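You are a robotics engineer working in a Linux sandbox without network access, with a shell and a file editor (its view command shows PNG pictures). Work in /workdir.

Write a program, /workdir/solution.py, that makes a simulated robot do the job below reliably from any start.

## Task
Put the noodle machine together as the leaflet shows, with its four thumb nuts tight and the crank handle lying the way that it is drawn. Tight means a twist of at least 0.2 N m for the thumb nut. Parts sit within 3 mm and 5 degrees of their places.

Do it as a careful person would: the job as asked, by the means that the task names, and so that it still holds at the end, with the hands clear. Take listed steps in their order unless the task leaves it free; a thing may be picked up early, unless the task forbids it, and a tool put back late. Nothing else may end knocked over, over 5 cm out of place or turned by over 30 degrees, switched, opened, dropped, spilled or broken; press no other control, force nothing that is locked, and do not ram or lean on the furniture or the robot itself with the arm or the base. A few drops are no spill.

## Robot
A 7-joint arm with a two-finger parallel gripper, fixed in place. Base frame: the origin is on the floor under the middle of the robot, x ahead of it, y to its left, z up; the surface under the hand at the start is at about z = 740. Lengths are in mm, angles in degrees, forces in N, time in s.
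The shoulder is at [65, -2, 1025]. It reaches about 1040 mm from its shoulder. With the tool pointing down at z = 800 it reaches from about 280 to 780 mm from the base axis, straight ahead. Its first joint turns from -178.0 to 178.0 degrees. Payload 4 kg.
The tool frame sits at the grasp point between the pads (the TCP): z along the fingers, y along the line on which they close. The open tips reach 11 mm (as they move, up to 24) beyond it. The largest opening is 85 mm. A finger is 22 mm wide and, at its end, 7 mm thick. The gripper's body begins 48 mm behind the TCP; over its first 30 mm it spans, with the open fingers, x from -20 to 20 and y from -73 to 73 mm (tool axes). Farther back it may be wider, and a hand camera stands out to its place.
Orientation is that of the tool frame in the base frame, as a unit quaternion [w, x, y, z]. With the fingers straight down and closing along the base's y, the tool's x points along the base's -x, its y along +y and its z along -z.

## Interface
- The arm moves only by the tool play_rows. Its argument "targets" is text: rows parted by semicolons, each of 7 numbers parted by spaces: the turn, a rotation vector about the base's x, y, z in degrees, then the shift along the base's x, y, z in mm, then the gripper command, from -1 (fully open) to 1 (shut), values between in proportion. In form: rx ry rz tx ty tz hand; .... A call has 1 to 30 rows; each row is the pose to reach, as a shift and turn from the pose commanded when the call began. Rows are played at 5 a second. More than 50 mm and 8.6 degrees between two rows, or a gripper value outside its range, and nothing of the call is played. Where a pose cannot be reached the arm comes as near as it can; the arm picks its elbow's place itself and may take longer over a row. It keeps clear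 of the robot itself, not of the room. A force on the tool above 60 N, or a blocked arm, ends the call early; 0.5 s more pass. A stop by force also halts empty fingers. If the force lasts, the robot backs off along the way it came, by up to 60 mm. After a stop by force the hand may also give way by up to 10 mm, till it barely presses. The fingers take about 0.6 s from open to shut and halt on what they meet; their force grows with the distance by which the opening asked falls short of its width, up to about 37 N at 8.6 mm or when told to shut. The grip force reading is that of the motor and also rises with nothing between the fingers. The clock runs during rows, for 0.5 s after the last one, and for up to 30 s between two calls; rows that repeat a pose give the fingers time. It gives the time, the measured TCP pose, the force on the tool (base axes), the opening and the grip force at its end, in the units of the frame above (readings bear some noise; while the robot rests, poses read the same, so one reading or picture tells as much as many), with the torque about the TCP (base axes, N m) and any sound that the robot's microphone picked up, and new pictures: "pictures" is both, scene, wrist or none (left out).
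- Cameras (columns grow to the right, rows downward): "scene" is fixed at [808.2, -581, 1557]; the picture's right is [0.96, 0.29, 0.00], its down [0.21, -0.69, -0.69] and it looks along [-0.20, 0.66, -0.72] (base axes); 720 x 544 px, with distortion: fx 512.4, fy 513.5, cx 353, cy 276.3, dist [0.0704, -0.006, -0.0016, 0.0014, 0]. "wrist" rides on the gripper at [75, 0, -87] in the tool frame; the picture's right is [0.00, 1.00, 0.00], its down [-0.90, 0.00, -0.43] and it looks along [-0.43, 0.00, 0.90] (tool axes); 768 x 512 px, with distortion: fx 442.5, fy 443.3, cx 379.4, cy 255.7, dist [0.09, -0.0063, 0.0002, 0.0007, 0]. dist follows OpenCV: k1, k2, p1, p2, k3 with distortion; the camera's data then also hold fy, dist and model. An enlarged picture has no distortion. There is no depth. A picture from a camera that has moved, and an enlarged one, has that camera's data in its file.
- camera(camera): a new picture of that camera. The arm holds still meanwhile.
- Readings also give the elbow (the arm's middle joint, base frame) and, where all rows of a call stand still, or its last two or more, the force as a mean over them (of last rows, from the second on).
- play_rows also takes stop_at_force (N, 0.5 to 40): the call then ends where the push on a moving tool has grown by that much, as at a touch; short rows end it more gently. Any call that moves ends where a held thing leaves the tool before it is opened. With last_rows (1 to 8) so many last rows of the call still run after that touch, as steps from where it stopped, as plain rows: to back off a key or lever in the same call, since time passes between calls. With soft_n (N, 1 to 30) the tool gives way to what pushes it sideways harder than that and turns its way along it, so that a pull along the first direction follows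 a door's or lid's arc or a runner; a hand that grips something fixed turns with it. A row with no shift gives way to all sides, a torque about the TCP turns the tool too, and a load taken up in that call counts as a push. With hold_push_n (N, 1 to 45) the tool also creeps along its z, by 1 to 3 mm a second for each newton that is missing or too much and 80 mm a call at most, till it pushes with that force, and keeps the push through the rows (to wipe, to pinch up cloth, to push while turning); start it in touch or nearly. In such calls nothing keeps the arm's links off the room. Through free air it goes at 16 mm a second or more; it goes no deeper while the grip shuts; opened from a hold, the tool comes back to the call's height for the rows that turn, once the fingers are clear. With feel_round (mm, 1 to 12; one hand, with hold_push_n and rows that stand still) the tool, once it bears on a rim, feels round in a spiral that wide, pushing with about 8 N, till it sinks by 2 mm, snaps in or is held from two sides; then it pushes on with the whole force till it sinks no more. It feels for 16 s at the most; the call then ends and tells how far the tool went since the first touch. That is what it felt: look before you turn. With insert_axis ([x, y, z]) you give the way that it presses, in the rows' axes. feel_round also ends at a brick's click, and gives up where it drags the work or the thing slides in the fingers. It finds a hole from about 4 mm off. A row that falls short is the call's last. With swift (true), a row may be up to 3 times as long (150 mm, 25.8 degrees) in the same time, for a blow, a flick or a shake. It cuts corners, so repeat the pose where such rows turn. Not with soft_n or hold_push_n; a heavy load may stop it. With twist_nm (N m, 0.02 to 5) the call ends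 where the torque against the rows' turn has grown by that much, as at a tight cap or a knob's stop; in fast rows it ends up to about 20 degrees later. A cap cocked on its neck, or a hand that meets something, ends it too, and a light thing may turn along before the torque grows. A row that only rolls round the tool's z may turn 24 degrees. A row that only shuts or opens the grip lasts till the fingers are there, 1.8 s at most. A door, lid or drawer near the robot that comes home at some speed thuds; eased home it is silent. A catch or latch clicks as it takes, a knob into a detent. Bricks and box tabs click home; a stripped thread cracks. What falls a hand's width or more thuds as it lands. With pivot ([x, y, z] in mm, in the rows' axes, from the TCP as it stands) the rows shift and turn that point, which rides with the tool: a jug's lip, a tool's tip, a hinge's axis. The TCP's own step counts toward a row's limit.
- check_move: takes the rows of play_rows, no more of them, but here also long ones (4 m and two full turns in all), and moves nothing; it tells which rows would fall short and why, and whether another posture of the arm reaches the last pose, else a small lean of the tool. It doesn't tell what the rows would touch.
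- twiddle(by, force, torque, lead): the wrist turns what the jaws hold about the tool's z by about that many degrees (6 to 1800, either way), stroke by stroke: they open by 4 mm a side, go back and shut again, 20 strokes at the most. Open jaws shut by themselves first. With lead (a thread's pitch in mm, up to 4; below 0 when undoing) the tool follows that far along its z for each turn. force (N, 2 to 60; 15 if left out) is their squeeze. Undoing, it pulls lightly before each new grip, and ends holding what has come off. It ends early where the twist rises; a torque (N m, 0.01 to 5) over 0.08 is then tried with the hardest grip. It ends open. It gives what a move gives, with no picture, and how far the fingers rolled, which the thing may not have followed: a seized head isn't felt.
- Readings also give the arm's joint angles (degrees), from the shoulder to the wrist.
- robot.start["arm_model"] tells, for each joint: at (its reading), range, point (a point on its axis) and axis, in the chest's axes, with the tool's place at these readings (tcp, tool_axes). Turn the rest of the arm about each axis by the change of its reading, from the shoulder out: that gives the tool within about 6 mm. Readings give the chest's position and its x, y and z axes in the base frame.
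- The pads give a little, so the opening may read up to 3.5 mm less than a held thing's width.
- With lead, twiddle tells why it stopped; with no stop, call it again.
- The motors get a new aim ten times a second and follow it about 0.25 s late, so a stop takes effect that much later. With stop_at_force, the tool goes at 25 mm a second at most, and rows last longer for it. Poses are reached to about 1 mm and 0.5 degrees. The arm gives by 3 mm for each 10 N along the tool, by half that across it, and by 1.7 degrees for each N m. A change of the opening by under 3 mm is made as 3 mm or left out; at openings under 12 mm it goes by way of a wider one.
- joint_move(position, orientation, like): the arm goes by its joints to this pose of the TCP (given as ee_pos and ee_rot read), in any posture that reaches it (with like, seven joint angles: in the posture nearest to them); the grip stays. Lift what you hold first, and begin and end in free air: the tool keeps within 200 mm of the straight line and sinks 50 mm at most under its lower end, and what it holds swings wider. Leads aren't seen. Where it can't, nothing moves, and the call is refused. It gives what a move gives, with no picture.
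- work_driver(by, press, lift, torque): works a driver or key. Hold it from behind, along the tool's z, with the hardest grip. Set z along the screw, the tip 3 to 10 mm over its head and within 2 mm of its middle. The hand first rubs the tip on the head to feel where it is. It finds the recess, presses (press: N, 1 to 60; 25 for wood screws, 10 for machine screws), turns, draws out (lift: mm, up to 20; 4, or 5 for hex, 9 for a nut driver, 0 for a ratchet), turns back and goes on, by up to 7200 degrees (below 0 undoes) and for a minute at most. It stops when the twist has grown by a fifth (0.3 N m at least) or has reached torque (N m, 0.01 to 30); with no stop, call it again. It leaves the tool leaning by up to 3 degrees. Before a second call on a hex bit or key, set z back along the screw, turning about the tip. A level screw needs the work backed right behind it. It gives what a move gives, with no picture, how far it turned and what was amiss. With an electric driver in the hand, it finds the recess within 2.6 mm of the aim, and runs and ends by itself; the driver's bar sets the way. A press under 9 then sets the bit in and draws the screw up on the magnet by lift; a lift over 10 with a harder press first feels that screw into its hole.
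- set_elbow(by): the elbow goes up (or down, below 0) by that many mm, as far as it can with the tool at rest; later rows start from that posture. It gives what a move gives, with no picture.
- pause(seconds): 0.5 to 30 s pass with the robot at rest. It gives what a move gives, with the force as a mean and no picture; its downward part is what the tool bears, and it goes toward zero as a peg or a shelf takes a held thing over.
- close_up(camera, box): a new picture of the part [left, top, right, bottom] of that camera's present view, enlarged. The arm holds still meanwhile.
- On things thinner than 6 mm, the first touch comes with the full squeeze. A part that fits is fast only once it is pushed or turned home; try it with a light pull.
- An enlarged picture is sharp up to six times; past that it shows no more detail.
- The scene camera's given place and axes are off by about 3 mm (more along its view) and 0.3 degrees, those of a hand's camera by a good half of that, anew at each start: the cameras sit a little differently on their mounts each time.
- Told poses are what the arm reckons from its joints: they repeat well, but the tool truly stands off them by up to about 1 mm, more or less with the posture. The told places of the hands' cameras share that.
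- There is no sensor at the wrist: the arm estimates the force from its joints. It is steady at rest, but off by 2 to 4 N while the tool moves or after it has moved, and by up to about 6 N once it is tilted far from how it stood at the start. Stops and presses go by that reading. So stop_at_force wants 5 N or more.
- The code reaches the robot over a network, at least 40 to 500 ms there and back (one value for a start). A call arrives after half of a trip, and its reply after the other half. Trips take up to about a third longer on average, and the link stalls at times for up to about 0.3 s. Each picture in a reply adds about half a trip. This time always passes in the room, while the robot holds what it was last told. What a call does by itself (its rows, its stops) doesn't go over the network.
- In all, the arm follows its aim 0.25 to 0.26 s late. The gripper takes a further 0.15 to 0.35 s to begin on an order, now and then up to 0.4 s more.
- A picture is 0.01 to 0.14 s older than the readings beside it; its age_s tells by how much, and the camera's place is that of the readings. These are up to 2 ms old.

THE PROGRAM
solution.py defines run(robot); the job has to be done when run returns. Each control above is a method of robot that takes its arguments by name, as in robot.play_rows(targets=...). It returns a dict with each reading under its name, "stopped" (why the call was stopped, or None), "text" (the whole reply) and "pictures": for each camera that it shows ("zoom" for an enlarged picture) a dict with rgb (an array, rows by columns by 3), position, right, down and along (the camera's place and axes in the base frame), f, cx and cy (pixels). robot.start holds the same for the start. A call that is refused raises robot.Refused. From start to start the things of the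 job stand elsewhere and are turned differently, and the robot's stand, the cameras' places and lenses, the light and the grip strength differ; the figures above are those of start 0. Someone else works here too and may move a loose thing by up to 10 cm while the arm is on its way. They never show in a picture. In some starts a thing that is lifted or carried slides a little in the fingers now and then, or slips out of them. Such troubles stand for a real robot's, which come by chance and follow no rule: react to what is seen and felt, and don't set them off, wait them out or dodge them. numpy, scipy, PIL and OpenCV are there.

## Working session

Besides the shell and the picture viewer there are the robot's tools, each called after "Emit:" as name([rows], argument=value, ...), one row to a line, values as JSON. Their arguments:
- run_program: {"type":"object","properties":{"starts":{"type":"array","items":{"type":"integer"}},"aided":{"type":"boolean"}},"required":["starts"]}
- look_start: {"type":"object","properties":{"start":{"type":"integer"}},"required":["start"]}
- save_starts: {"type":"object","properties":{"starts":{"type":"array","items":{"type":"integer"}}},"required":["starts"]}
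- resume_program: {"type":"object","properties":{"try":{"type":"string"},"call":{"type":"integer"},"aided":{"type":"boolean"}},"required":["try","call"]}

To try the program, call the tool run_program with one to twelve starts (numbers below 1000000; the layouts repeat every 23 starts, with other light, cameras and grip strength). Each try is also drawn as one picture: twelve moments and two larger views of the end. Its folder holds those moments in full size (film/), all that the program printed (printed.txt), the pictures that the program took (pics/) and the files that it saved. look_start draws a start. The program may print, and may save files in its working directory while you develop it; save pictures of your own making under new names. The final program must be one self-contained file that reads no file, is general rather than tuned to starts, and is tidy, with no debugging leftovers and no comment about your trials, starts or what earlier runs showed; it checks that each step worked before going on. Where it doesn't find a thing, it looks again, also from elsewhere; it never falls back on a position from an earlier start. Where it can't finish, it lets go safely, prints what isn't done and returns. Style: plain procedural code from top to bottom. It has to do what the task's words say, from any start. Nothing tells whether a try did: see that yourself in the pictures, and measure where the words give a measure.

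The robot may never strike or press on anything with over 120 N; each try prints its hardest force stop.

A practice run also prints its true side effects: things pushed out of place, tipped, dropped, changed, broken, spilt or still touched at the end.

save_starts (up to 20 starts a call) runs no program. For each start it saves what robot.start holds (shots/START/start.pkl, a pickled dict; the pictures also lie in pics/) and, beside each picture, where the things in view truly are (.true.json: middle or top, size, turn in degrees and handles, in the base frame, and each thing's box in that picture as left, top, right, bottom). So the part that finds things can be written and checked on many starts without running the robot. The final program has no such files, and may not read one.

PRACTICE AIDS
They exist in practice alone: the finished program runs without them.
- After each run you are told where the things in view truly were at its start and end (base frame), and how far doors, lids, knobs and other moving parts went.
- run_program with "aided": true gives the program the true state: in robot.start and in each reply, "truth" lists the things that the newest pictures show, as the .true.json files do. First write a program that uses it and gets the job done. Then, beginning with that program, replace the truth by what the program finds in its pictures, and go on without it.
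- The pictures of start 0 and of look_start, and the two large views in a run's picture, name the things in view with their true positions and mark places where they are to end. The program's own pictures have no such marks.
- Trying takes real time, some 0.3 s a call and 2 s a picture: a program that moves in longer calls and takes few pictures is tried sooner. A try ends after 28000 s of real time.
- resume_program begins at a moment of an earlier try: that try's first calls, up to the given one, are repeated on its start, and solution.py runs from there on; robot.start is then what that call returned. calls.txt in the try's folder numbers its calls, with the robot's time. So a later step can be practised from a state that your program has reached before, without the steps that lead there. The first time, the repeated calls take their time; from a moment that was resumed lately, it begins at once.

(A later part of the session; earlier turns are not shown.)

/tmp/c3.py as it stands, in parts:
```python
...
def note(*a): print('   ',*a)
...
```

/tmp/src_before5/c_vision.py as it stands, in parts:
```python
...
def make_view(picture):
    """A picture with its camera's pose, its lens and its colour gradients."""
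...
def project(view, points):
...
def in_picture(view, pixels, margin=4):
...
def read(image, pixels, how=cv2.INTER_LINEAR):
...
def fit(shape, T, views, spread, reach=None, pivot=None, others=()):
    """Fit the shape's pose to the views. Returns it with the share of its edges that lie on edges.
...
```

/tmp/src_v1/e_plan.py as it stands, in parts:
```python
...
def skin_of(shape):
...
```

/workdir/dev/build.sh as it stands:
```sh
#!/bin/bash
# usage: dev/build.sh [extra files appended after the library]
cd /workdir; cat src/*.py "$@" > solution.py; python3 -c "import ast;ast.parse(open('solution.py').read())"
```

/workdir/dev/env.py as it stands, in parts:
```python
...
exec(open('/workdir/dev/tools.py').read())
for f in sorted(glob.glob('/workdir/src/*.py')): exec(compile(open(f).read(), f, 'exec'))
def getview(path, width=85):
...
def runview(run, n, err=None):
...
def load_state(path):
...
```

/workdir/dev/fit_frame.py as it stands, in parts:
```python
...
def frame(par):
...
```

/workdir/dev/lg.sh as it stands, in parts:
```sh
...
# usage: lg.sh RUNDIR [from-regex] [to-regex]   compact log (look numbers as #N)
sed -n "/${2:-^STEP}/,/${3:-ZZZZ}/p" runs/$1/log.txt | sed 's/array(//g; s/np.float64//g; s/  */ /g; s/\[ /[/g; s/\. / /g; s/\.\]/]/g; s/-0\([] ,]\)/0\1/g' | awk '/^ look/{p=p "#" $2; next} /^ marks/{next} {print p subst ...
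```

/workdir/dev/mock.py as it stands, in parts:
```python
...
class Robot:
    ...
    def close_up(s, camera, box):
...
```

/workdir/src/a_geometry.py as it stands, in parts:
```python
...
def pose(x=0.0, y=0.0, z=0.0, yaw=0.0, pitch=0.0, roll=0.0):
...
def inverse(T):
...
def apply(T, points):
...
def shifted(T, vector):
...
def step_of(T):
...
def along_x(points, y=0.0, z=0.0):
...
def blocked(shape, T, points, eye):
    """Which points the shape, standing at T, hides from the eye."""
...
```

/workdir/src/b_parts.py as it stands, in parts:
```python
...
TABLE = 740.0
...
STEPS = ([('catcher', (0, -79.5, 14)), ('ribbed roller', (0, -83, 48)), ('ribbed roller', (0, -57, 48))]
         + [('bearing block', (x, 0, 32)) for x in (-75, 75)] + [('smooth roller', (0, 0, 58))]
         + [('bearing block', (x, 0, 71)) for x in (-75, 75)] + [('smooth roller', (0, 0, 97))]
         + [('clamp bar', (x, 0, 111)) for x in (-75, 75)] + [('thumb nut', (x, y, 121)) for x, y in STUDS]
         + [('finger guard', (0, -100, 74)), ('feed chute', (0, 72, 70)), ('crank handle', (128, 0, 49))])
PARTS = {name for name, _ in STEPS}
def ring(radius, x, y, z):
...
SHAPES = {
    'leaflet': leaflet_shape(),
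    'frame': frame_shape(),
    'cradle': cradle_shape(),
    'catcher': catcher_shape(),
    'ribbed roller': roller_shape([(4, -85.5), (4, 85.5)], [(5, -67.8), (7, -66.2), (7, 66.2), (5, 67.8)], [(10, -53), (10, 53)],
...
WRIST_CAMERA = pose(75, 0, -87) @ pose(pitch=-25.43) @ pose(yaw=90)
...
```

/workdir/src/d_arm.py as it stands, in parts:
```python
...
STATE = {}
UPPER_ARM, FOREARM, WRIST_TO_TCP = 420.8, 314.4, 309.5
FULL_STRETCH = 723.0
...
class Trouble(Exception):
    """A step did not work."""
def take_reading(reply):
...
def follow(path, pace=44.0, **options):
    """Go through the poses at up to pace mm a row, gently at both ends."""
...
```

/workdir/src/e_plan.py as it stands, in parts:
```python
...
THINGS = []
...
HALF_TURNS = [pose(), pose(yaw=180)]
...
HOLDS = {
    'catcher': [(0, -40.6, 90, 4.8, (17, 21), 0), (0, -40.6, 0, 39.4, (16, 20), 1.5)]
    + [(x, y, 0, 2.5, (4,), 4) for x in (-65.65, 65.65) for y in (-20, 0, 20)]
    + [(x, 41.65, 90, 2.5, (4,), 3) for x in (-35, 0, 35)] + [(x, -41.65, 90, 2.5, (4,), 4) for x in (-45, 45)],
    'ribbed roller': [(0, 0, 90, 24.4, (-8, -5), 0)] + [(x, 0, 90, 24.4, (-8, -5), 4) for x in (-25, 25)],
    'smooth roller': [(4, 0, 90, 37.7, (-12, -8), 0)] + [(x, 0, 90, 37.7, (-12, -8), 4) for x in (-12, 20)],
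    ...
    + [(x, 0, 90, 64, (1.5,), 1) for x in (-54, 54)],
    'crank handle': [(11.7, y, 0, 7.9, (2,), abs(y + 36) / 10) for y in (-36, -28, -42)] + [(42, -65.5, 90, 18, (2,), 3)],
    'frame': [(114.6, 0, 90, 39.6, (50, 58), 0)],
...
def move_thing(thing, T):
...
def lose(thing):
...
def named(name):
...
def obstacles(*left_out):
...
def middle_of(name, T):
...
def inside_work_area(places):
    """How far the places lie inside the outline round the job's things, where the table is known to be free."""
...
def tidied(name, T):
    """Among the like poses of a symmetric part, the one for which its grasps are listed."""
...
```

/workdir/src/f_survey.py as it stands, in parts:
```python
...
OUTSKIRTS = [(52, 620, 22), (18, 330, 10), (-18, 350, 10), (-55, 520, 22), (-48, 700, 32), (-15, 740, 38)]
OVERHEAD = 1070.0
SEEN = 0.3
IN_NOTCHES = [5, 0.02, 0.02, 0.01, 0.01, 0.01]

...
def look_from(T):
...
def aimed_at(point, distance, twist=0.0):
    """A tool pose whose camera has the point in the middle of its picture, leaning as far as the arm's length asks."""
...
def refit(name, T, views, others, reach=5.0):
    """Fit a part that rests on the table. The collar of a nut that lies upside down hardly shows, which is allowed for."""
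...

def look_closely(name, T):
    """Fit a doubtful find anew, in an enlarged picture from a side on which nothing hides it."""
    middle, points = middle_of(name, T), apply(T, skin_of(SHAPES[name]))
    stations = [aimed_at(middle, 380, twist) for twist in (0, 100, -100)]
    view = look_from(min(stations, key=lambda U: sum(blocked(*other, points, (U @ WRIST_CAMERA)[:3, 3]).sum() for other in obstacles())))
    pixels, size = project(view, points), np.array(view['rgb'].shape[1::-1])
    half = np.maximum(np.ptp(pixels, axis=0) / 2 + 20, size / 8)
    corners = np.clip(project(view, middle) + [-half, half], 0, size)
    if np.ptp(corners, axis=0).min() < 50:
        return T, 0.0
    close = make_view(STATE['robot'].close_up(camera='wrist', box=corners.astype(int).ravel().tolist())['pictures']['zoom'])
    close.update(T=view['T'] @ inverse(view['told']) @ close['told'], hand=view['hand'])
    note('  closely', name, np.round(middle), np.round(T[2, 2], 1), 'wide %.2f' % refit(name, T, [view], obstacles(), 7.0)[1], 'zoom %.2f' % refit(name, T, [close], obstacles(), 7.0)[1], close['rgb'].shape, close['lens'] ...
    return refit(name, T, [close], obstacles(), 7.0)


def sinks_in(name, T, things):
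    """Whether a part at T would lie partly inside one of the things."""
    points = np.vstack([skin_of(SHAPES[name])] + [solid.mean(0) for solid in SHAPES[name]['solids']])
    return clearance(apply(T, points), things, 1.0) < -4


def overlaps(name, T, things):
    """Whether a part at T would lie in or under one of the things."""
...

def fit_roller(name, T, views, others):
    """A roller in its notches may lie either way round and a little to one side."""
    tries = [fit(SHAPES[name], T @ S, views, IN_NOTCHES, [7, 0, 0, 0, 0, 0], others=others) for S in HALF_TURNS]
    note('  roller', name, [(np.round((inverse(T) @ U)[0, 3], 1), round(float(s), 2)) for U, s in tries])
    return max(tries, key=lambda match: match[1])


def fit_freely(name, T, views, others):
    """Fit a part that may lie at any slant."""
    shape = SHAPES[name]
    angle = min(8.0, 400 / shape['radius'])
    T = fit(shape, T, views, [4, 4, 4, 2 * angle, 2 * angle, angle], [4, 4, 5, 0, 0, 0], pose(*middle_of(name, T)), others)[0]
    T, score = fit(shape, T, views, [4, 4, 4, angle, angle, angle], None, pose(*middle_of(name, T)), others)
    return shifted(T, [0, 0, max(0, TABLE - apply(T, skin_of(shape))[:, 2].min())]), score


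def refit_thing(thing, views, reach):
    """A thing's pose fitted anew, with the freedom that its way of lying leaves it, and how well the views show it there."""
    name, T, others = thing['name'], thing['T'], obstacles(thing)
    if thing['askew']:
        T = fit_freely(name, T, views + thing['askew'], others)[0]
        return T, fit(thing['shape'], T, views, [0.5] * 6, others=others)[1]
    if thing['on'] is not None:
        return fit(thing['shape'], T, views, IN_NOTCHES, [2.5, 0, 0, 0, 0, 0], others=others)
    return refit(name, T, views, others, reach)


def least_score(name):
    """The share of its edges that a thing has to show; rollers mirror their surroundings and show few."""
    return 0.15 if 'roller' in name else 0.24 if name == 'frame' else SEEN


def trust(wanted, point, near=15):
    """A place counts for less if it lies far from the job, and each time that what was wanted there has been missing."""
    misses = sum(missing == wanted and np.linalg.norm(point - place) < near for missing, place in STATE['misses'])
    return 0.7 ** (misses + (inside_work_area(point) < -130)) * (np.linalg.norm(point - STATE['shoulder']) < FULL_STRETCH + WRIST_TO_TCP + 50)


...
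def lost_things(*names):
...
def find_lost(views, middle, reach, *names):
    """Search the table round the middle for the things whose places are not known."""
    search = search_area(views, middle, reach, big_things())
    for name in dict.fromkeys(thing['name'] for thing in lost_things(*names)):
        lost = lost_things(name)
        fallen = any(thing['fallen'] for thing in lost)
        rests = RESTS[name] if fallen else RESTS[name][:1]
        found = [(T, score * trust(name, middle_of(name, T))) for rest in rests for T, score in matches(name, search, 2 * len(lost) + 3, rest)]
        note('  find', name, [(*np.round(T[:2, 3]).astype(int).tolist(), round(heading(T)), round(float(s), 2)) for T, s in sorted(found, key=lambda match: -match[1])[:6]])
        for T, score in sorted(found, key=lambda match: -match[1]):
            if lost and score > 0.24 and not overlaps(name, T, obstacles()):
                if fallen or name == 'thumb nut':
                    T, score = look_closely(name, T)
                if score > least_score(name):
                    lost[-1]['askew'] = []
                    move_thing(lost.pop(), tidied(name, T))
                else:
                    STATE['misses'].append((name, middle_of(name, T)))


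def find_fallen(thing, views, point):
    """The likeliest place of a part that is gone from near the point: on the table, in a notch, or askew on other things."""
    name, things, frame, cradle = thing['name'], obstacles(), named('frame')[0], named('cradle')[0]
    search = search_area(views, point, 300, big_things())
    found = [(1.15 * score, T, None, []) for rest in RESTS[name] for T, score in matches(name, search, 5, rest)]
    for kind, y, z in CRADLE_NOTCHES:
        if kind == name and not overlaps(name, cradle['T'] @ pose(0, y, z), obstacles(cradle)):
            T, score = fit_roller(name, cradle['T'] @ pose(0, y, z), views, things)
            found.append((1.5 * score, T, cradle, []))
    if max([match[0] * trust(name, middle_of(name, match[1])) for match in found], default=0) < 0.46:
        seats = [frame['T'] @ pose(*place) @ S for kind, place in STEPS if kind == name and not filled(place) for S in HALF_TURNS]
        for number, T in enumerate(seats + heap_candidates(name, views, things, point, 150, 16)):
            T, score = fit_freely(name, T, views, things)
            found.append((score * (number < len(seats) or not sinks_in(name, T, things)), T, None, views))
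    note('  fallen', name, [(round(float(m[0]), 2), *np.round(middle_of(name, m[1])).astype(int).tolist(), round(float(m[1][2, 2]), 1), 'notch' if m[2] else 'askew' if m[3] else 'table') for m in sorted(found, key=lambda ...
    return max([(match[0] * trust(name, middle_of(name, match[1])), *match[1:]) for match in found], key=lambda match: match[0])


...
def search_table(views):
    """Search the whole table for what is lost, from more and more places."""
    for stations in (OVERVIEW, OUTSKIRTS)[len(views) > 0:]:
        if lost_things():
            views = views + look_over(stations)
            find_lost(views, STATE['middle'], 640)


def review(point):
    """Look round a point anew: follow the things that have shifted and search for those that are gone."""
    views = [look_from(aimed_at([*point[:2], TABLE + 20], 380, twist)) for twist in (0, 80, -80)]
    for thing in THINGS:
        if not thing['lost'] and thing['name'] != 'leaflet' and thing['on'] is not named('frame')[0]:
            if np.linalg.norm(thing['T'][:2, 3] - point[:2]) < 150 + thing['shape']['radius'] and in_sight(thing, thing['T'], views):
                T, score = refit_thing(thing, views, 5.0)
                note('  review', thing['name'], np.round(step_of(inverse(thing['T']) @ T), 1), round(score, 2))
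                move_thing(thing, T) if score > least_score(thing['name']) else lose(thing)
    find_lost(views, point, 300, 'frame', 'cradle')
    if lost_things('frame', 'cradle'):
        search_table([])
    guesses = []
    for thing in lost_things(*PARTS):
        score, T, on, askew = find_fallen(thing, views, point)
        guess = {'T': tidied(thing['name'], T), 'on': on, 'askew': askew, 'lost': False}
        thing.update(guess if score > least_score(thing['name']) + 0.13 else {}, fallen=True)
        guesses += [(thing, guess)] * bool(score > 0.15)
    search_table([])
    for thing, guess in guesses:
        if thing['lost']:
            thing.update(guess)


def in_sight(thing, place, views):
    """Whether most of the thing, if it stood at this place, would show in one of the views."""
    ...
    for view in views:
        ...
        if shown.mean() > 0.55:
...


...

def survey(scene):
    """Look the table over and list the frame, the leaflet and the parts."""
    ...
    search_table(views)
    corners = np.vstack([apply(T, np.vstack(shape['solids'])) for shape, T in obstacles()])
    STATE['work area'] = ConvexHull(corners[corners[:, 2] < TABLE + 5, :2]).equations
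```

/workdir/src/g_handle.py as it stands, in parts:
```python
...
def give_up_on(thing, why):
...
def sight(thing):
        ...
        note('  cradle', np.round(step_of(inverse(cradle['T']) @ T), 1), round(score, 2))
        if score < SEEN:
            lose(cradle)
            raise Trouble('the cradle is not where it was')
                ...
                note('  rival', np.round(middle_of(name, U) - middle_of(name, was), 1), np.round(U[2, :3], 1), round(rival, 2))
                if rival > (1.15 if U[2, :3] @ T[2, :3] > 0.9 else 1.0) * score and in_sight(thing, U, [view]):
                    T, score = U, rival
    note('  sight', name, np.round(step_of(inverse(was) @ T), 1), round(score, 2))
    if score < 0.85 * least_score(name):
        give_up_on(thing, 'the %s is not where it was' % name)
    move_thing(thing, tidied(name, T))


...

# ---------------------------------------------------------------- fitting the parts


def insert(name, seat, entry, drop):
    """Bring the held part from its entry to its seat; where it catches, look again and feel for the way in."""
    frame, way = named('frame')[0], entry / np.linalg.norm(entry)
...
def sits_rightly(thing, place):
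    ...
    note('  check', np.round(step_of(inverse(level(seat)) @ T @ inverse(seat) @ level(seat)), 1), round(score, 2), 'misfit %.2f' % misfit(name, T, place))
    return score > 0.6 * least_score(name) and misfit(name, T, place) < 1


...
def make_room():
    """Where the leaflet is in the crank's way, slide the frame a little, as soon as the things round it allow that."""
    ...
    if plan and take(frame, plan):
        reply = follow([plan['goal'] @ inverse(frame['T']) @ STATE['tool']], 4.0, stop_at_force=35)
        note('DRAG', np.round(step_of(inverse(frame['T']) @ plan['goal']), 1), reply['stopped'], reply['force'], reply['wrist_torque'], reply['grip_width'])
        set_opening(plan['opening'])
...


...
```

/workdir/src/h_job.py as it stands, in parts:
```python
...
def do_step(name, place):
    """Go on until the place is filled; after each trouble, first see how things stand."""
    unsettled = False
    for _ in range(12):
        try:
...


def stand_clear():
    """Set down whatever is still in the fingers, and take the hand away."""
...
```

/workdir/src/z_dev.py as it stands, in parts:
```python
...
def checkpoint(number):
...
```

View /tmp/m.png

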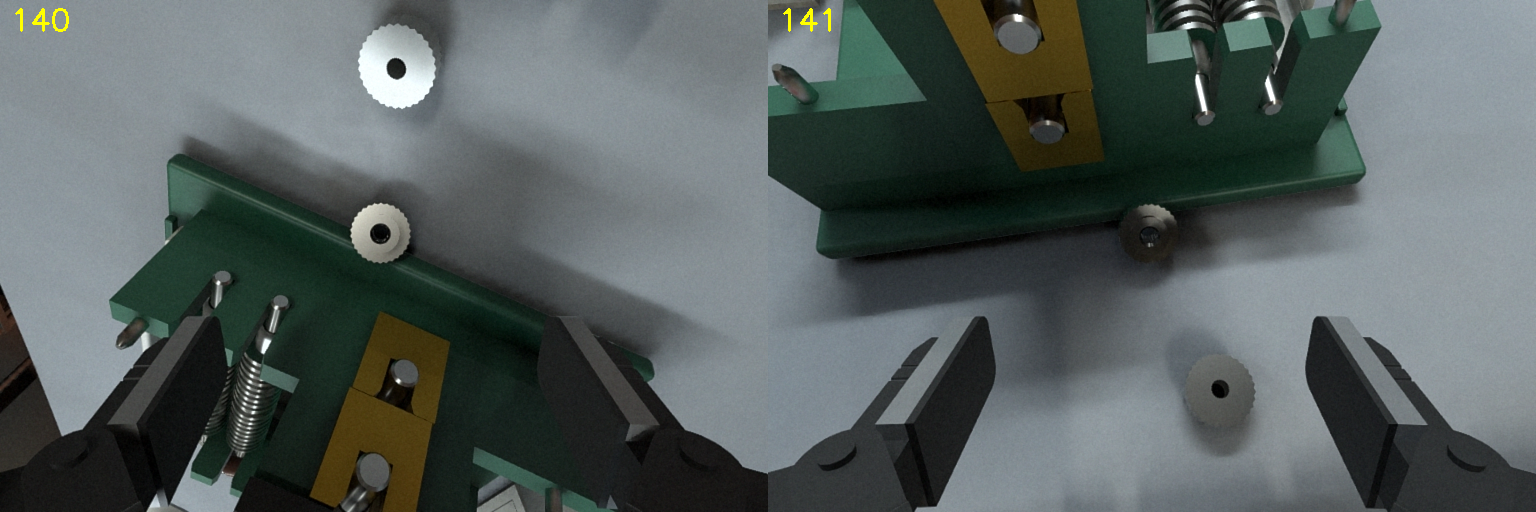

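```bash
cd /workdir && export OMP_NUM_THREADS=1 OPENBLAS_NUM_THREADS=1; cat > /tmp/c4.py <<'EOF'
exec(open('/workdir/dev/env.py').read())
def shade(T, views):
    pts = apply(T, along_x(ring(16, 0, 0, 92)))
    out=[]
    for v in views:
        ok = in_picture(v, project(v, pts))
        for sh,U in v['hand']: ok &= ~blocked(sh,U,pts,v['T'][:3,3])
        out.append(np.median(read(v['rgb'], project(v, pts)[None])[0].max(1)) if ok.all() else np.nan)
    return np.array(out)
np.set_printoptions(suppress=True, precision=0, linewidth=200)
for run in ['020_start22','020_start11','020_start12','020_start13','018_start9','020_start16','020_start21','018_start7','018_start8','018_start10']:
    load_state(f'/workdir/runs/{run}/state00.pkl')
    views=[runview(run,n)[0] for n in range(1,10)]
    for t in named('smooth roller'):
        a,b=shade(t['T'],views),shade(t['T']@pose(yaw=180),views)
        print(run, a[~np.isnan(a)], b[~np.isnan(b)])
    ths=[(t['shape'],t['T']) for t in THINGS if not t['lost'] and t['name']!='thumb nut']
    corners = np.vstack([apply(T, np.vstack(shape['solids'])) for shape, T in ths])
    STATE['work area'] = ConvexHull(corners[corners[:, 2] < TABLE + 5, :2]).equations
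    print('    nuts inside', [round(float(inside_work_area(t['T'][:3,3]))) for t in named('thumb nut')])
EOF
python3 /tmp/c4.py
```

```text
020_start22 [51. 42. 36.] [129.]
020_start22 [46. 42.] [124. 114.]
    nuts inside [54, -92, 66, 140]
020_start11 [38. 34. 32. 26.] [ 92. 101.]
020_start11 [35. 34. 32. 25.] [ 86. 112.]
    nuts inside [196, 60, 49, 164]
020_start12 [40. 38.] [108.  90.]
020_start12 [39. 37.] [ 87. 118.]
    nuts inside [57, 9, 7, -4]
020_start13 [45. 41.] [115.  97.]
020_start13 [43. 43. 42. 40. 29.] [ 92. 108.]
    nuts inside [70, 72, 4, 10]
018_start9 [36. 38. 29.] [89.]
018_start9 [34. 36. 26.] [ 84. 121.]
    nuts inside [6, -146, 108, 55]
020_start16 [43. 30. 30.] [108.  83.]
020_start16 [41. 29.] [79.]
    nuts inside [41, 21, 28, 9]
020_start21 [41. 43. 30. 36. 35.] [ 78. 108. 133.]
020_start21 [44. 40. 34. 33.] [ 72. 112.]
    nuts inside [188, 75, 70, 89]
018_start7 [55. 50. 38.] [117.]
018_start7 [56.] [111. 166.]
    nuts inside [49, 108, 36, 49]
018_start8 [50. 38. 31.] [96.]
018_start8 [50. 38.] [92. 85.]
    nuts inside [30, 38, 80, 114]
018_start10 [34. 35.] [79. 81.]
018_start10 [34. 36. 34.] [ 74. 101.]
    nuts inside [75, 134, 53, 52]
```

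```bash
cd /workdir && python3 - <<'EOF'
import re
def sub(path, old, new):
    s=open(path).read(); assert s.count(old)==1, (path, old, s.count(old)); open(path,'w').write(s.replace(old,new))
def block(path, start, end, new):
    s=open(path).read(); a=s.index(start); b=s.index(end,a); open(path,'w').write(s[:a]+new+s[b:])
F='src/f_survey.py'; G='src/g_handle.py'; E='src/e_plan.py'
sub(E,"(42, -65.5, 90, 18, (2,), 3)]","(42, -65.5, 90, 18, (2,), 2.9)]")
block(F,'def look_closely(name, T):','def sinks_in(','''def enlarged(view, points):
    """An enlarged picture of that part of the present view in which the points lie."""
    pixels, size = project(view, points), np.array(view['rgb'].shape[1::-1])
    half = np.maximum(np.ptp(pixels, axis=0) / 2 + 20, size / 8)
    corners = np.clip((pixels.min(0) + pixels.max(0)) / 2 + [-half, half], 0, size)
    if np.ptp(corners, axis=0).min() < 50:
        return view
    close = make_view(STATE['robot'].close_up(camera='wrist', box=corners.astype(int).ravel().tolist())['pictures']['zoom'])
    return dict(close, T=view['T'] @ inverse(view['told']) @ close['told'], hand=view['hand'])


def look_closely(name, T):
    """Fit a doubtful find anew from the two sides on which least hides it. A mere likeness shows from one side only."""
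    points, things = apply(T, skin_of(SHAPES[name])), obstacles()
    stations = [aimed_at(middle_of(name, T), 380, twist) for twist in (0, 100, -100)]
    stations.sort(key=lambda U: sum(blocked(*other, points, (U @ WRIST_CAMERA)[:3, 3]).sum() for other in things))
    views = [enlarged(look_from(U), points) for U in stations[:2]]
    T = refit(name, T, views, things, 7.0)[0]
    note('  closely', name, np.round(middle_of(name, T)), np.round(T[2, 2], 1), np.round([refit(name, T, [view], things, 2.0)[1] for view in views], 2))
    return T, np.sqrt(np.prod([refit(name, T, [view], things, 2.0)[1] for view in views]))


''')
block(F,'def fit_roller(name, T, views, others):','def fit_freely(','''def right_way_round(name, T, views):
    """A smooth roller looks much the same from both ends, but its gear is dark."""
    shades = []
    for S in HALF_TURNS if name == 'smooth roller' else []:
        points = apply(T @ S, along_x(ring(16, 0, 0, 92)))
        showing = [view for view in views if in_picture(view, project(view, points)).all()
                   and not any(blocked(*other, points, view['T'][:3, 3]).any() for other in view['hand'])]
        shades.append(np.mean([np.median(read(view['rgb'], project(view, points)[None]).max(-1)) for view in showing] or [65]))
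    note('  shades', np.round(shades)) if shades else None
    return tidied(name, T @ HALF_TURNS[int(np.argmin(shades or [0]))])


def fit_roller(name, T, views, others):
    """A roller in its notches may lie either way round and a little to one side."""
    return fit(SHAPES[name], right_way_round(name, T, views), views, IN_NOTCHES, [7, 0, 0, 0, 0, 0], others=others)


''')
sub(F,"""        T = fit_freely(name, T, views + thing['askew'], others)[0]
        return T, fit(thing['shape'], T, views, [0.5] * 6, others=others)[1]""","""        T = fit_freely(name, T, thing['askew'] + views, others)[0]
        return T, fit(thing['shape'], T, thing['askew'][len(REVIEW):] + views, [0.5] * 6, others=others)[1]""")
sub(F,"OVERHEAD = 1070.0\n","REVIEW = (0, 80, -80)\nOVERHEAD = 1070.0\n")
sub(F,"380, twist)) for twist in (0, 80, -80)]","380, twist)) for twist in REVIEW]")
sub(F,"""    return 0.15 if 'roller' in name else 0.24 if name == 'frame' else SEEN""","""    return 0.13 if 'roller' in name else 0.22 if name == 'frame' else 0.25""")
sub(F,"SEEN = 0.3\n","")
sub(F,"""    return 0.7 ** (misses + (inside_work_area(point) < -130)) * (np.linalg.norm(point - STATE['shoulder']) < FULL_STRETCH + WRIST_TO_TCP + 50)""",
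"""    reachable = np.linalg.norm(point - STATE['shoulder']) < FULL_STRETCH + WRIST_TO_TCP + 50
    return reachable * 0.7 ** (misses + np.clip(-inside_work_area(point) / 60 - 0.7, 0, 1.5))""")
block(F,"        for T, score in sorted(found, key=lambda match: -match[1]):\n            if lost and score > 0.24","def find_fallen(","""        for T, score in sorted(found, key=lambda match: -match[1])[:len(lost) + 4]:
            if lost and score > 0.19 and not overlaps(name, T, obstacles()):
                if name in PARTS and (fallen or name == 'thumb nut' or score < 0.38):
                    T, score = look_closely(name, T)
                if score > least_score(name):
                    lost[-1]['askew'] = []
                    move_thing(lost.pop(), right_way_round(name, T, views))
                else:
                    STATE['misses'].append((name, middle_of(name, T)))


""")
sub(F,"""guess = {'T': tidied(thing['name'], T), 'on'""","""guess = {'T': right_way_round(thing['name'], T, views), 'on'""")
sub(F,"least_score(thing['name']) + 0.13 else","least_score(thing['name']) + 0.16 else")
block(F,"    find_lost(views, STATE['middle'], 640)\n    search_table(views)\n","np.vstack([apply(T, np.vstack(shape['solids'])) for shape, T in obstacles()])","""    find_lost(views, STATE['middle'], 640, *(PARTS - {'thumb nut'}))
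    outline_work_area()
    find_lost(views, STATE['middle'], 640, 'thumb nut')
    search_table(views)
    outline_work_area()
@@""")
s=open(F).read(); s=s[:s.index('@@')]
s=s.replace("def survey(scene):","""def outline_work_area():
    corners = np.vstack([apply(T, np.vstack(shape['solids'])) for shape, T in obstacles()])
    STATE['work area'] = ConvexHull(corners[corners[:, 2] < TABLE + 5, :2]).equations


def survey(scene):""")
open(F,'w').write(s)
sub(G,"        if score < SEEN:\n","        if score < least_score('cradle'):\n")
sub(G,"""                if rival > (1.15 if U[2, :3] @ T[2, :3] > 0.9 else 1.0) * score and in_sight(thing, U, [view]):
                    T, score = U, rival""","""                same = np.linalg.norm(middle_of(name, U) - middle_of(name, T)) < thing['shape']['radius'] or score < least_score(name)
                if same and rival > (1.15 if U[2, :3] @ T[2, :3] > 0.9 else 1.0) * score and in_sight(thing, U, [view]):
                    T, score = U, rival""")
sub(G,"""    if score < 0.85 * least_score(name):
        give_up_on(thing, 'the %s is not where it was' % name)
    move_thing(thing, tidied(name, T))""","""    if score < least_score(name):
        give_up_on(thing, 'the %s is not where it was' % name)
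    move_thing(thing, tidied(name, T))
    if thing['askew']:
        thing['askew'] = thing['askew'] + [view]""")
sub(G,"""        lose(thing)
        raise Trouble('the fingers missed the ' + thing['name'])""","""        give_up_on(thing, 'the fingers missed the ' + thing['name'])""")
sub(G,"score > 0.6 * least_score(name) and misfit","score > 0.7 * least_score(name) and misfit")
sub(G,"""        reply = follow([plan['goal'] @ inverse(frame['T']) @ STATE['tool']], 4.0, stop_at_force=35)
""","""        T = plan['goal'] @ inverse(frame['T']) @ STATE['tool']
        pull = T[:3, 3] - STATE['tool'][:3, 3]
        reply = follow([shifted(T, ARM_GIVES * pull / np.linalg.norm(pull))], 4.0, stop_at_force=40)
""")
sub(G,"# ---------------------------------------------------------------- fitting the parts\n\n","# ---------------------------------------------------------------- fitting the parts\n\nARM_GIVES = 8.0\n\n")
EOF
grep -n "SEEN" src/*.py; sed -n 58,160p runs/020_start16/log.txt | sed 's/array(//g; s/np.float64//g; s/  */ /g; s/\[ /[/g; s/\. / /g; s/\.\]/]/g; s/-0\([] ,]\)/0\1/g' | awk '/^ look/{p=p "#" $2; next} /^ marks/{next} /^ frame/{next} /^ review/{next} {print p substr($0,1,200); p=""}'
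```

```text
TROUBLE Trouble('the catcher slipped out of the fingers') t=113 
#19#20#21 fallen catcher [(0.58, 648, 177, 769, 1.0, 'askew'), (0.58, 648, 177, 769, 1.0, 'askew'), (0.51, 648, 177, 769, 1.0, 'askew'), (0.51, 648, 177, 769, 1.0, 'askew'), (0.39, 649, 178, 758, 1.0, 'table')
 fallen crank handle [(0.18, 614, 23, 779, 0.6, 'askew'), (0.16, 490, 114, 766, 0.9, 'askew'), (0.16, 589, 41, 780, 0.7, 'askew'), (0.15, 571, 197, 772, 0.9, 'askew'), (0.15, 569, 196, 763, 0.9, 'aske
#22#23#24#25#26#27 find crank handle [(879, 139, 140, 0.21)]
#28#29#30#31#32#33 find crank handle []
STEP catcher (0, -79.5, 14) staging True cost 3.8 drop 0 opening 14 width 4.8 lean 16 [650 182 752] [0 0.3 1 ] -> [0 0 1] t=191
#34 sight catcher [0 0.1 0.5 0.6 0.2 -0.1] 0.64
 down False [0 -0.4 -0.5 0.1 0.2 0.1]
 closed 4.8 39.8 [0.2 0.3 0.5 0.2 0 0 ] [-0.4, -0.6, 0.8] t=210.4
#35 gripped [0 0.6 0 0 0 0 ] 0.57
 low route: 15 steps, rise 0, heights [89, 65, 66, 65, 62]
 drive None [3.3 0.5] [11 68 -16 38 15 76 79]
#36 load [([0.4, 0.3, 1.2, -0.1, -0.2, 0 ]), 0.57), ([0.5, 0.2, 1.5, 0.1, -0.1, 0 ]), 0.58)]
 set down True [0.6 0 18 ]
TROUBLE Trouble('something is in the way on the table') t=217 
 low route: 15 steps, rise 0, heights [62, 57, 60, 60, 56]
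#37 load [([0 , 0 , 0.4, -0.2, 0.1, -0.1]), 0.7), ([-0.1, 0 , 0.3, -0.3, 0.1, 0 ]), 0.71)]
 set down False [0.3 -0.6 -0.5]
#38#39#40 fallen crank handle [(0.47, 660, 219, 749, 1.0, 'table')]
STEP catcher (0, -79.5, 14) staging False cost 2.9 drop 0 opening 59 width 39.4 lean 8 [737 128 740] [0 0 1] -> [0 0 1] t=241
#41 rival [-0.7 -0.4 0.2] [0 0 1] 0.48
 sight catcher [-0.5 -0.5 0.1 0 0 0 ] 0.48
 down False [0.2 -0.1 -0.2 0 -0.3 0.1]
 closed 40.0 41.6 [0.1 0 -0.3 -0.3 0.1 -0.1] [0.1, 0.4, -0.3] t=257.6
#42 gripped [-0.4 0 0.3 0.3 -0.1 0.2] 0.29
 low route: 31 steps, rise 0, heights [70, 68, 67, 69, 70, 87, 162, 186, 186, 186, 186]
#43 load [([-0.4, 0.3, 0 , 0.2, 1.4, 0.2]), 0.34), ([-1.1, 0 , 2 , 0 , 2.5, 0.1]), 0.42)]
#44 load [([-0.2, 0.5, 0.6, 0.3, 2.3, 0.3]), 0.41), ([0.4, 0.7, -0.2, 0.4, 3.3, 0.4]), 0.47)]
TROUBLE Trouble('the catcher has turned too far in the fingers') t=279 
 low route: 34 steps, rise 0, heights [186, 186, 185, 185, 185, 112, 69, 68, 65, 61, 53, 52]
#45 load [([-0.1, 0.4, 0.2, 0.2, 3 , 0.3]), 0.56), ([0 , 0.4, 0.1, 0.2, 3.4, 0.3]), 0.57)]
 set down False [-0.3 -0.3 0 ]
#46#47#48STEP catcher (0, -79.5, 14) staging True cost 4.2 drop 0 opening 24 width 4.8 lean 0 [768 112 740] [0 0 1] -> [0 0 1] t=315
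#49 rival [0.8 -0.3 -0.4] [0 0 1] 0.62
 sight catcher [0.8 0.2 -0.4 0 0 0 ] 0.62
 down True [0.1 -0.1 -13.2 0.2 0.2 0.2]
TROUBLE Trouble('the fingers met something at the catcher') t=326 
#50#51#52 fallen catcher [(0.69, 799, 115, 758, 1.0, 'table'), (0.31, 802, 82, 758, 1.0, 'table'), (0.18, 837, 216, 758, 1.0, 'table')]
STEP catcher (0, -79.5, 14) staging True cost 4.3 drop 0 opening 24 width 4.8 lean 8 [800 115 740] [0 0 1] -> [0 0 1] t=341
```

```bash
cd /workdir && cat > dev/ed.py <<'EOF'
def sub(path, old, new):
    s=open(path).read(); assert s.count(old)==1, (path, old, s.count(old)); open(path,'w').write(s.replace(old,new))
def block(path, start, end, new):
    s=open(path).read(); a=s.index(start); b=s.index(end,a); open(path,'w').write(s[:a]+new+s[b:])
A,B,C,W,D,E,F,G,H=['/workdir/src/'+n+'.py' for n in 'a_geometry b_parts c_vision c_wsearch d_arm e_plan f_survey g_handle h_job'.split()]
EOF
python3 - <<'EOF'
exec(open('/workdir/dev/ed.py').read())
block(F,'def review(point):','def in_sight(','''def follow_up(things, views, point):
    """Follow those of the things that have shifted near the point, and mark those that are gone."""
    for thing in things:
        near = not thing['lost'] and np.linalg.norm(thing['T'][:2, 3] - point[:2]) < 150 + thing['shape']['radius']
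        if near and in_sight(thing, thing['T'], views):
            T, score = refit_thing(thing, views, 5.0)
            note('  review', thing['name'], np.round(step_of(inverse(thing['T']) @ T), 1), round(score, 2))
            move_thing(thing, T) if score > least_score(thing['name']) else lose(thing)


def seek_fallen(things, views, point):
    """List the lost parts where the views plainly show them. Returns guesses for all of them."""
    guesses = []
    for thing in things:
        score, T, on, askew = find_fallen(thing, views, point)
        guess = {'T': right_way_round(thing['name'], T, views), 'on': on, 'askew': askew, 'lost': False}
        thing.update(guess if score > least_score(thing['name']) + 0.16 else {}, fallen=True)
        guesses += [(thing, guess)] * bool(score > 0.15)
    return guesses


def review(point):
    """Look round a point anew. What is known to be gone is sought first, since it may hide other things."""
    views = [look_from(aimed_at([*point[:2], TABLE + 20], 380, twist)) for twist in REVIEW]
    follow_up(named('frame') + named('cradle'), views, point)
    find_lost(views, point, 300, 'frame', 'cradle')
    if lost_things('frame', 'cradle'):
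        search_table([])
    loose = [thing for thing in THINGS if thing['name'] in PARTS and not thing['lost'] and thing['on'] is not named('frame')[0]]
    guesses = seek_fallen(lost_things(*PARTS), views, point)
    follow_up(loose, views, point)
    if any(thing['lost'] for thing in loose):
        guesses = seek_fallen(lost_things(*PARTS), views, point)
    search_table([])
    for thing, guess in guesses:
        if thing['lost']:
            thing.update(guess)


''')
sub(H,'for _ in range(12):','for _ in range(20):')
EOF
cat > dev/x_crank.py <<'EOF'


def run(robot):
    STATE.update({'robot': robot, 'grip': -1.0, 'held': None, 'camera error': np.eye(4), 'misses': [],
                  'work area': np.zeros((1, 3)), 'shoulder': np.array(robot.start['chest position']) + [60, 0, 0]})
    take_reading(robot.start)
    survey(make_view(robot.start['pictures']['scene']))
    checkpoint(0)
    HOLDS['crank handle'] = [h[:5] + (h[5] + 3,) for h in HOLDS['crank handle'][:3]] + HOLDS['crank handle'][3:]
    for _ in range(4):
        make_room()
    print(do_step(*STEPS[-1]))
    checkpoint(1)
    stand_clear()
    look_from(aimed_at(apply(named('frame')[0]['T'], STEPS[-1][1]), 330))
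EOF
export OMP_NUM_THREADS=1 OPENBLAS_NUM_THREADS=1; dev/build.sh; (time python3 dev/mock.py 16 1 drop:1:0:0) 2>&1 | tail -12 & (time python3 dev/mock.py 21 1) > /tmp/o2 2>&1; wait; tail /tmp/o2; grep "STEP\|DRAG\|closely\|shades" /tmp/mock21/log.txt /tmp/mock16/log.txt | cut -c1-200
```

```text
   mock: ['drop', '1', '0', '0']
catcher: the catcher slipped out of the fingers
The noodle machine is put together.
mock 16 placed 2 of 2 44s

real	0m45.841s
user	0m44.717s
sys	0m0.582s
The noodle machine is put together.
mock 21 placed 2 of 2 39s

real	0m40.931s
user	0m39.819s
sys	0m0.495s
/tmp/mock21/log.txt:  shades [ 83. 159.]
/tmp/mock21/log.txt:  shades [ 82. 159.]
/tmp/mock21/log.txt:  closely thumb nut [761.  22. 747.] 1.0 [0.48 0.53]
/tmp/mock21/log.txt:  closely thumb nut [619.  63. 747.] 1.0 [0.47 0.52]
/tmp/mock21/log.txt:  closely thumb nut [473. 190. 747.] 1.0 [0.48 0.53]
/tmp/mock21/log.txt:  closely thumb nut [532.  74. 747.] 1.0 [0.47 0.51]
/tmp/mock21/log.txt:DRAG [-13.2  14.8  -0.   -0.    0.   13. ] None [0, 0, 0] [0, 0, 0] 39.597500000000004
/tmp/mock21/log.txt:STEP catcher (0, -79.5, 14) staging False cost 0.6 drop 0 opening 24 width 4.8 lean 24 [870. -42. 740.] [0. 0. 1.] -> [0. 0. 1.] t=66
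/tmp/mock21/log.txt:STEP crank handle (128, 0, 49) staging False cost 3.6 drop 0 opening 38 width 18.0 lean 24 [817. 190. 740.] [ 0. -0.  1.] -> [0. 0. 1.] t=83
/tmp/mock16/log.txt:  shades [ 83. 160.]
/tmp/mock16/log.txt:  shades [ 83. 159.]
/tmp/mock16/log.txt:  closely thumb nut [510. 178. 748.] 1.0 [0.48 0.53]
/tmp/mock16/log.txt:  closely thumb nut [429. 270. 748.] 1.0 [0.48 0.54]
/tmp/mock16/log.txt:  closely thumb nut [310. 389. 748.] 1.0 [0.49 0.55]
/tmp/mock16/log.txt:  closely thumb nut [373. 332. 748.] 1.0 [0.47 0.53]
/tmp/mock16/log.txt:STEP catcher (0, -79.5, 14) staging True cost 4.3 drop 0 opening 24 width 4.8 lean 8 [782. 101. 740.] [0. 0. 1.] -> [0. 0. 1.] t=48
/tmp/mock16/log.txt:STEP catcher (0, -79.5, 14) staging False cost 1.8 drop 0 opening 59 width 39.4 lean 16 [740. 134. 740.] [-0.  0.  1.] -> [-0. -0.  1.] t=67
/tmp/mock16/log.txt:STEP crank handle (128, 0, 49) staging False cost 3.3 drop 0 opening 27 width 7.9 lean 16 [695. 203. 740.] [ 0. -0.  1.] -> [-0. -0.  1.] t=83
```

```bash
cd /workdir && cp solution.py /tmp/full_solution.py && dev/build.sh dev/x_crank.py
```

```text
(no output)
```

Emit:
run_program(starts=[21,22,9,14], aided=true)

```text
start 21: the program ran to its end; ended at 268 s after 125 calls; force stops 0; side effects: none; picture: runs/021_start21/film.png
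truly, at the start (base frame, mm): noodle machine frame middle [642.0, 272.0, 806.0], turned 46.0 degrees; bearing block middle [527.0, 155.0, 759.0], turned 133.0 degrees; bearing block middle [451.0, 135.0, 759.0], turned 137.0 degrees; bearing block middle [701.0, 76.0, 759.0], turned -57.0 degrees; bearing block middle [673.0, -38.0, 759.0], turned 63.0 degrees; smooth roller middle [320.0, 314.0, 764.0], turned 46.0 degrees; ribbed roller middle [411.0, 412.0, 762.0], turned -135.0 degrees; clamp bar middle [803.0, -140.0, 745.0], turned 15.0 degrees; smooth roller middle [369.0, 364.0, 764.0], turned 46.0 degrees; ribbed roller middle [451.0, 451.0, 762.0], turned -135.0 degrees; clamp bar middle [720.0, -95.0, 745.0], turned -172.0 degrees; noodle catcher middle [870.0, -42.0, 758.0], turned -45.0 degrees; finger guard middle [544.0, 519.0, 752.0], turned -12.0 degrees; feed chute middle [991.0, 3.0, 752.0], turned 150.0 degrees; crank handle middle [816.0, 150.0, 749.0], turned -36.0 degrees; thumb nut middle [473.0, 190.0, 747.0], turned 57.0 degrees
truly, at the end (base frame, mm): noodle machine frame middle [618.0, 284.0, 806.0], turned 57.0 degrees; bearing block middle [527.0, 155.0, 759.0], turned 133.0 degrees; bearing block middle [451.0, 135.0, 759.0], turned 137.0 degrees; bearing block middle [701.0, 76.0, 759.0], turned -57.0 degrees; bearing block middle [673.0, -38.0, 759.0], turned 63.0 degrees; smooth roller middle [320.0, 314.0, 764.0], turned 46.0 degrees; ribbed roller middle [411.0, 412.0, 762.0], turned -135.0 degrees; clamp bar middle [803.0, -140.0, 745.0], turned 15.0 degrees; smooth roller middle [369.0, 364.0, 764.0], turned 46.0 degrees; ribbed roller middle [451.0, 451.0, 762.0], turned -135.0 degrees; clamp bar middle [720.0, -95.0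, 745.0], turned -172.0 degrees; noodle catcher middle [870.0, -42.0, 758.0], turned -45.0 degrees; finger guard middle [544.0, 519.0, 752.0], turned -12.0 degrees; feed chute middle [991.0, 3.0, 752.0], turned 150.0 degrees; crank handle middle [709.0, 384.0, 795.0], turned 57.0 degrees; thumb nut middle [473.0, 190.0, 747.0], turned 57.0 degrees
crank handle: the fingers missed the crank handle
True

start 22: the program ran to its end; ended at 132 s after 70 calls; force stops 0; side effects: none; picture: runs/021_start22/film.png
truly, at the start (base frame, mm): noodle machine frame middle [689.0, -91.0, 806.0], turned -88.0 degrees; bearing block middle [467.0, -44.0, 759.0], turned 158.0 degrees; bearing block middle [751.0, -311.0, 759.0], turned 156.0 degrees; bearing block middle [515.0, -302.0, 759.0], turned -141.0 degrees; bearing block middle [715.0, -247.0, 759.0], turned 10.0 degrees; smooth roller middle [487.0, 229.0, 764.0], turned 1.0 degrees; ribbed roller middle [621.0, 234.0, 762.0], turned -180.0 degrees; clamp bar middle [490.0, -396.0, 745.0], turned -146.0 degrees; smooth roller middle [557.0, 229.0, 764.0], turned 1.0 degrees; ribbed roller middle [677.0, 235.0, 762.0], turned -180.0 degrees; clamp bar middle [501.0, -507.0, 745.0], turned 179.0 degrees; noodle catcher middle [619.0, -438.0, 758.0], turned -85.0 degrees; finger guard middle [839.0, 158.0, 752.0], turned 147.0 degrees; feed chute middle [748.0, -523.0, 752.0], turned 101.0 degrees; crank handle middle [622.0, -290.0, 749.0], turned 25.0 degrees; thumb nut middle [516.0, -107.0, 747.0], turned 28.0 degrees
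truly, at the end (base frame, mm): noodle machine frame middle [689.0, -91.0, 806.0], turned -88.0 degrees; bearing block middle [467.0, -44.0, 759.0], turned 158.0 degrees; bearing block middle [751.0, -311.0, 759.0], turned 156.0 degrees; bearing block middle [515.0, -302.0, 759.0], turned -141.0 degrees; bearing block middle [715.0, -247.0, 759.0], turned 10.0 degrees; smooth roller middle [487.0, 229.0, 764.0], turned 1.0 degrees; ribbed roller middle [621.0, 234.0, 762.0], turned -180.0 degrees; clamp bar middle [490.0, -396.0, 745.0], turned -146.0 degrees; smooth roller middle [557.0, 229.0, 764.0], turned 1.0 degrees; ribbed roller middle [677.0, 235.0, 762.0], turned -180.0 degrees; clamp bar middle [501.0, -507.0, 745.0], turned 179.0 degrees; noodle catcher middle [619.0, -438.0, 758.0], turned -85.0 degrees; finger guard middle [839.0, 158.0, 752.0], turned 147.0 degrees; feed chute middle [748.0, -523.0, 752.0], turned 101.0 degrees; crank handle middle [672.0, -225.0, 795.0], turned -88.0 degrees; thumb nut middle [516.0, -107.0, 747.0], turned 28.0 degrees
True

start 9: the program ran to its end; ended at 160 s after 71 calls; force stops 0; side effects: none; picture: runs/021_start9/film.png
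truly, at the start (base frame, mm): noodle machine frame middle [570.0, 234.0, 806.0], turned -45.0 degrees; bearing block middle [538.0, 40.0, 759.0], turned -78.0 degrees; bearing block middle [563.0, -17.0, 759.0], turned -37.0 degrees; bearing block middle [380.0, 193.0, 759.0], turned 99.0 degrees; bearing block middle [629.0, -107.0, 759.0], turned -35.0 degrees; smooth roller middle [237.0, 338.0, 764.0], turned 33.0 degrees; ribbed roller middle [349.0, 412.0, 762.0], turned -148.0 degrees; clamp bar middle [892.0, 58.0, 745.0], turned -51.0 degrees; smooth roller middle [297.0, 375.0, 764.0], turned 33.0 degrees; ribbed roller middle [396.0, 442.0, 762.0], turned -148.0 degrees; clamp bar middle [739.0, -147.0, 745.0], turned -143.0 degrees; noodle catcher middle [804.0, -45.0, 758.0], turned -14.0 degrees; finger guard middle [491.0, 554.0, 752.0], turned -72.0 degrees; feed chute middle [764.0, 114.0, 752.0], turned 44.0 degrees; crank handle middle [649.0, 8.0, 749.0], turned -45.0 degrees; thumb nut middle [573.0, 454.0, 747.0], turned -94.0 degrees
truly, at the end (base frame, mm): noodle machine frame middle [570.0, 234.0, 806.0], turned -45.0 degrees; bearing block middle [538.0, 40.0, 759.0], turned -78.0 degrees; bearing block middle [563.0, -17.0, 759.0], turned -37.0 degrees; bearing block middle [380.0, 193.0, 759.0], turned 99.0 degrees; bearing block middle [629.0, -107.0, 759.0], turned -35.0 degrees; smooth roller middle [237.0, 338.0, 764.0], turned 33.0 degrees; ribbed roller middle [349.0, 412.0, 762.0], turned -148.0 degrees; clamp bar middle [892.0, 58.0, 745.0], turned -51.0 degrees; smooth roller middle [297.0, 375.0, 764.0], turned 33.0 degrees; ribbed roller middle [396.0, 442.0, 762.0], turned -148.0 degrees; clamp bar middle [739.0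, -147.0, 745.0], turned -143.0 degrees; noodle catcher middle [804.0, -45.0, 758.0], turned -14.0 degrees; finger guard middle [491.0, 554.0, 752.0], turned -72.0 degrees; feed chute middle [764.0, 114.0, 752.0], turned 44.0 degrees; crank handle middle [650.0, 125.0, 795.0], turned -45.0 degrees; thumb nut middle [573.0, 454.0, 747.0], turned -94.0 degrees
True

start 14: the program ran to its end; ended at 132 s after 71 calls; force stops 0; side effects: none; picture: runs/021_start14/film.png
truly, at the start (base frame, mm): noodle machine frame middle [563.0, 355.0, 806.0], turned -43.0 degrees; bearing block middle [618.0, 20.0, 759.0], turned -146.0 degrees; bearing block middle [758.0, 83.0, 759.0], turned -121.0 degrees; bearing block middle [794.0, 14.0, 759.0], turned 98.0 degrees; bearing block middle [544.0, 137.0, 759.0], turned 80.0 degrees; smooth roller middle [268.0, 383.0, 764.0], turned 50.0 degrees; ribbed roller middle [353.0, 488.0, 762.0], turned -131.0 degrees; clamp bar middle [774.0, -85.0, 745.0], turned -57.0 degrees; smooth roller middle [314.0, 436.0, 764.0], turned 50.0 degrees; ribbed roller middle [390.0, 530.0, 762.0], turned -131.0 degrees; clamp bar middle [711.0, -28.0, 745.0], turned 5.0 degrees; noodle catcher middle [957.0, 38.0, 758.0], turned -75.0 degrees; finger guard middle [586.0, 566.0, 752.0], turned 136.0 degrees; feed chute middle [801.0, 236.0, 752.0], turned -50.0 degrees; crank handle middle [663.0, 140.0, 749.0], turned -36.0 degrees; thumb nut middle [487.0, 567.0, 747.0], turned -9.0 degrees
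truly, at the end (base frame, mm): noodle machine frame middle [563.0, 355.0, 806.0], turned -43.0 degrees; bearing block middle [618.0, 20.0, 759.0], turned -146.0 degrees; bearing block middle [758.0, 83.0, 759.0], turned -121.0 degrees; bearing block middle [794.0, 14.0, 759.0], turned 98.0 degrees; bearing block middle [544.0, 137.0, 759.0], turned 80.0 degrees; smooth roller middle [268.0, 383.0, 764.0], turned 50.0 degrees; ribbed roller middle [353.0, 488.0, 762.0], turned -131.0 degrees; clamp bar middle [774.0, -85.0, 745.0], turned -57.0 degrees; smooth roller middle [314.0, 436.0, 764.0], turned 50.0 degrees; ribbed roller middle [390.0, 530.0, 762.0], turned -131.0 degrees; clamp bar middle [711.0, -28.0, 745.0], turned 5.0 degrees; noodle catcher middle [957.0, 38.0, 758.0], turned -75.0 degrees; finger guard middle [586.0, 566.0, 752.0], turned 136.0 degrees; feed chute middle [801.0, 236.0, 752.0], turned -50.0 degrees; crank handle middle [645.0, 248.0, 795.0], turned -43.0 degrees; thumb nut middle [487.0, 567.0, 747.0], turned -9.0 degrees
True
```

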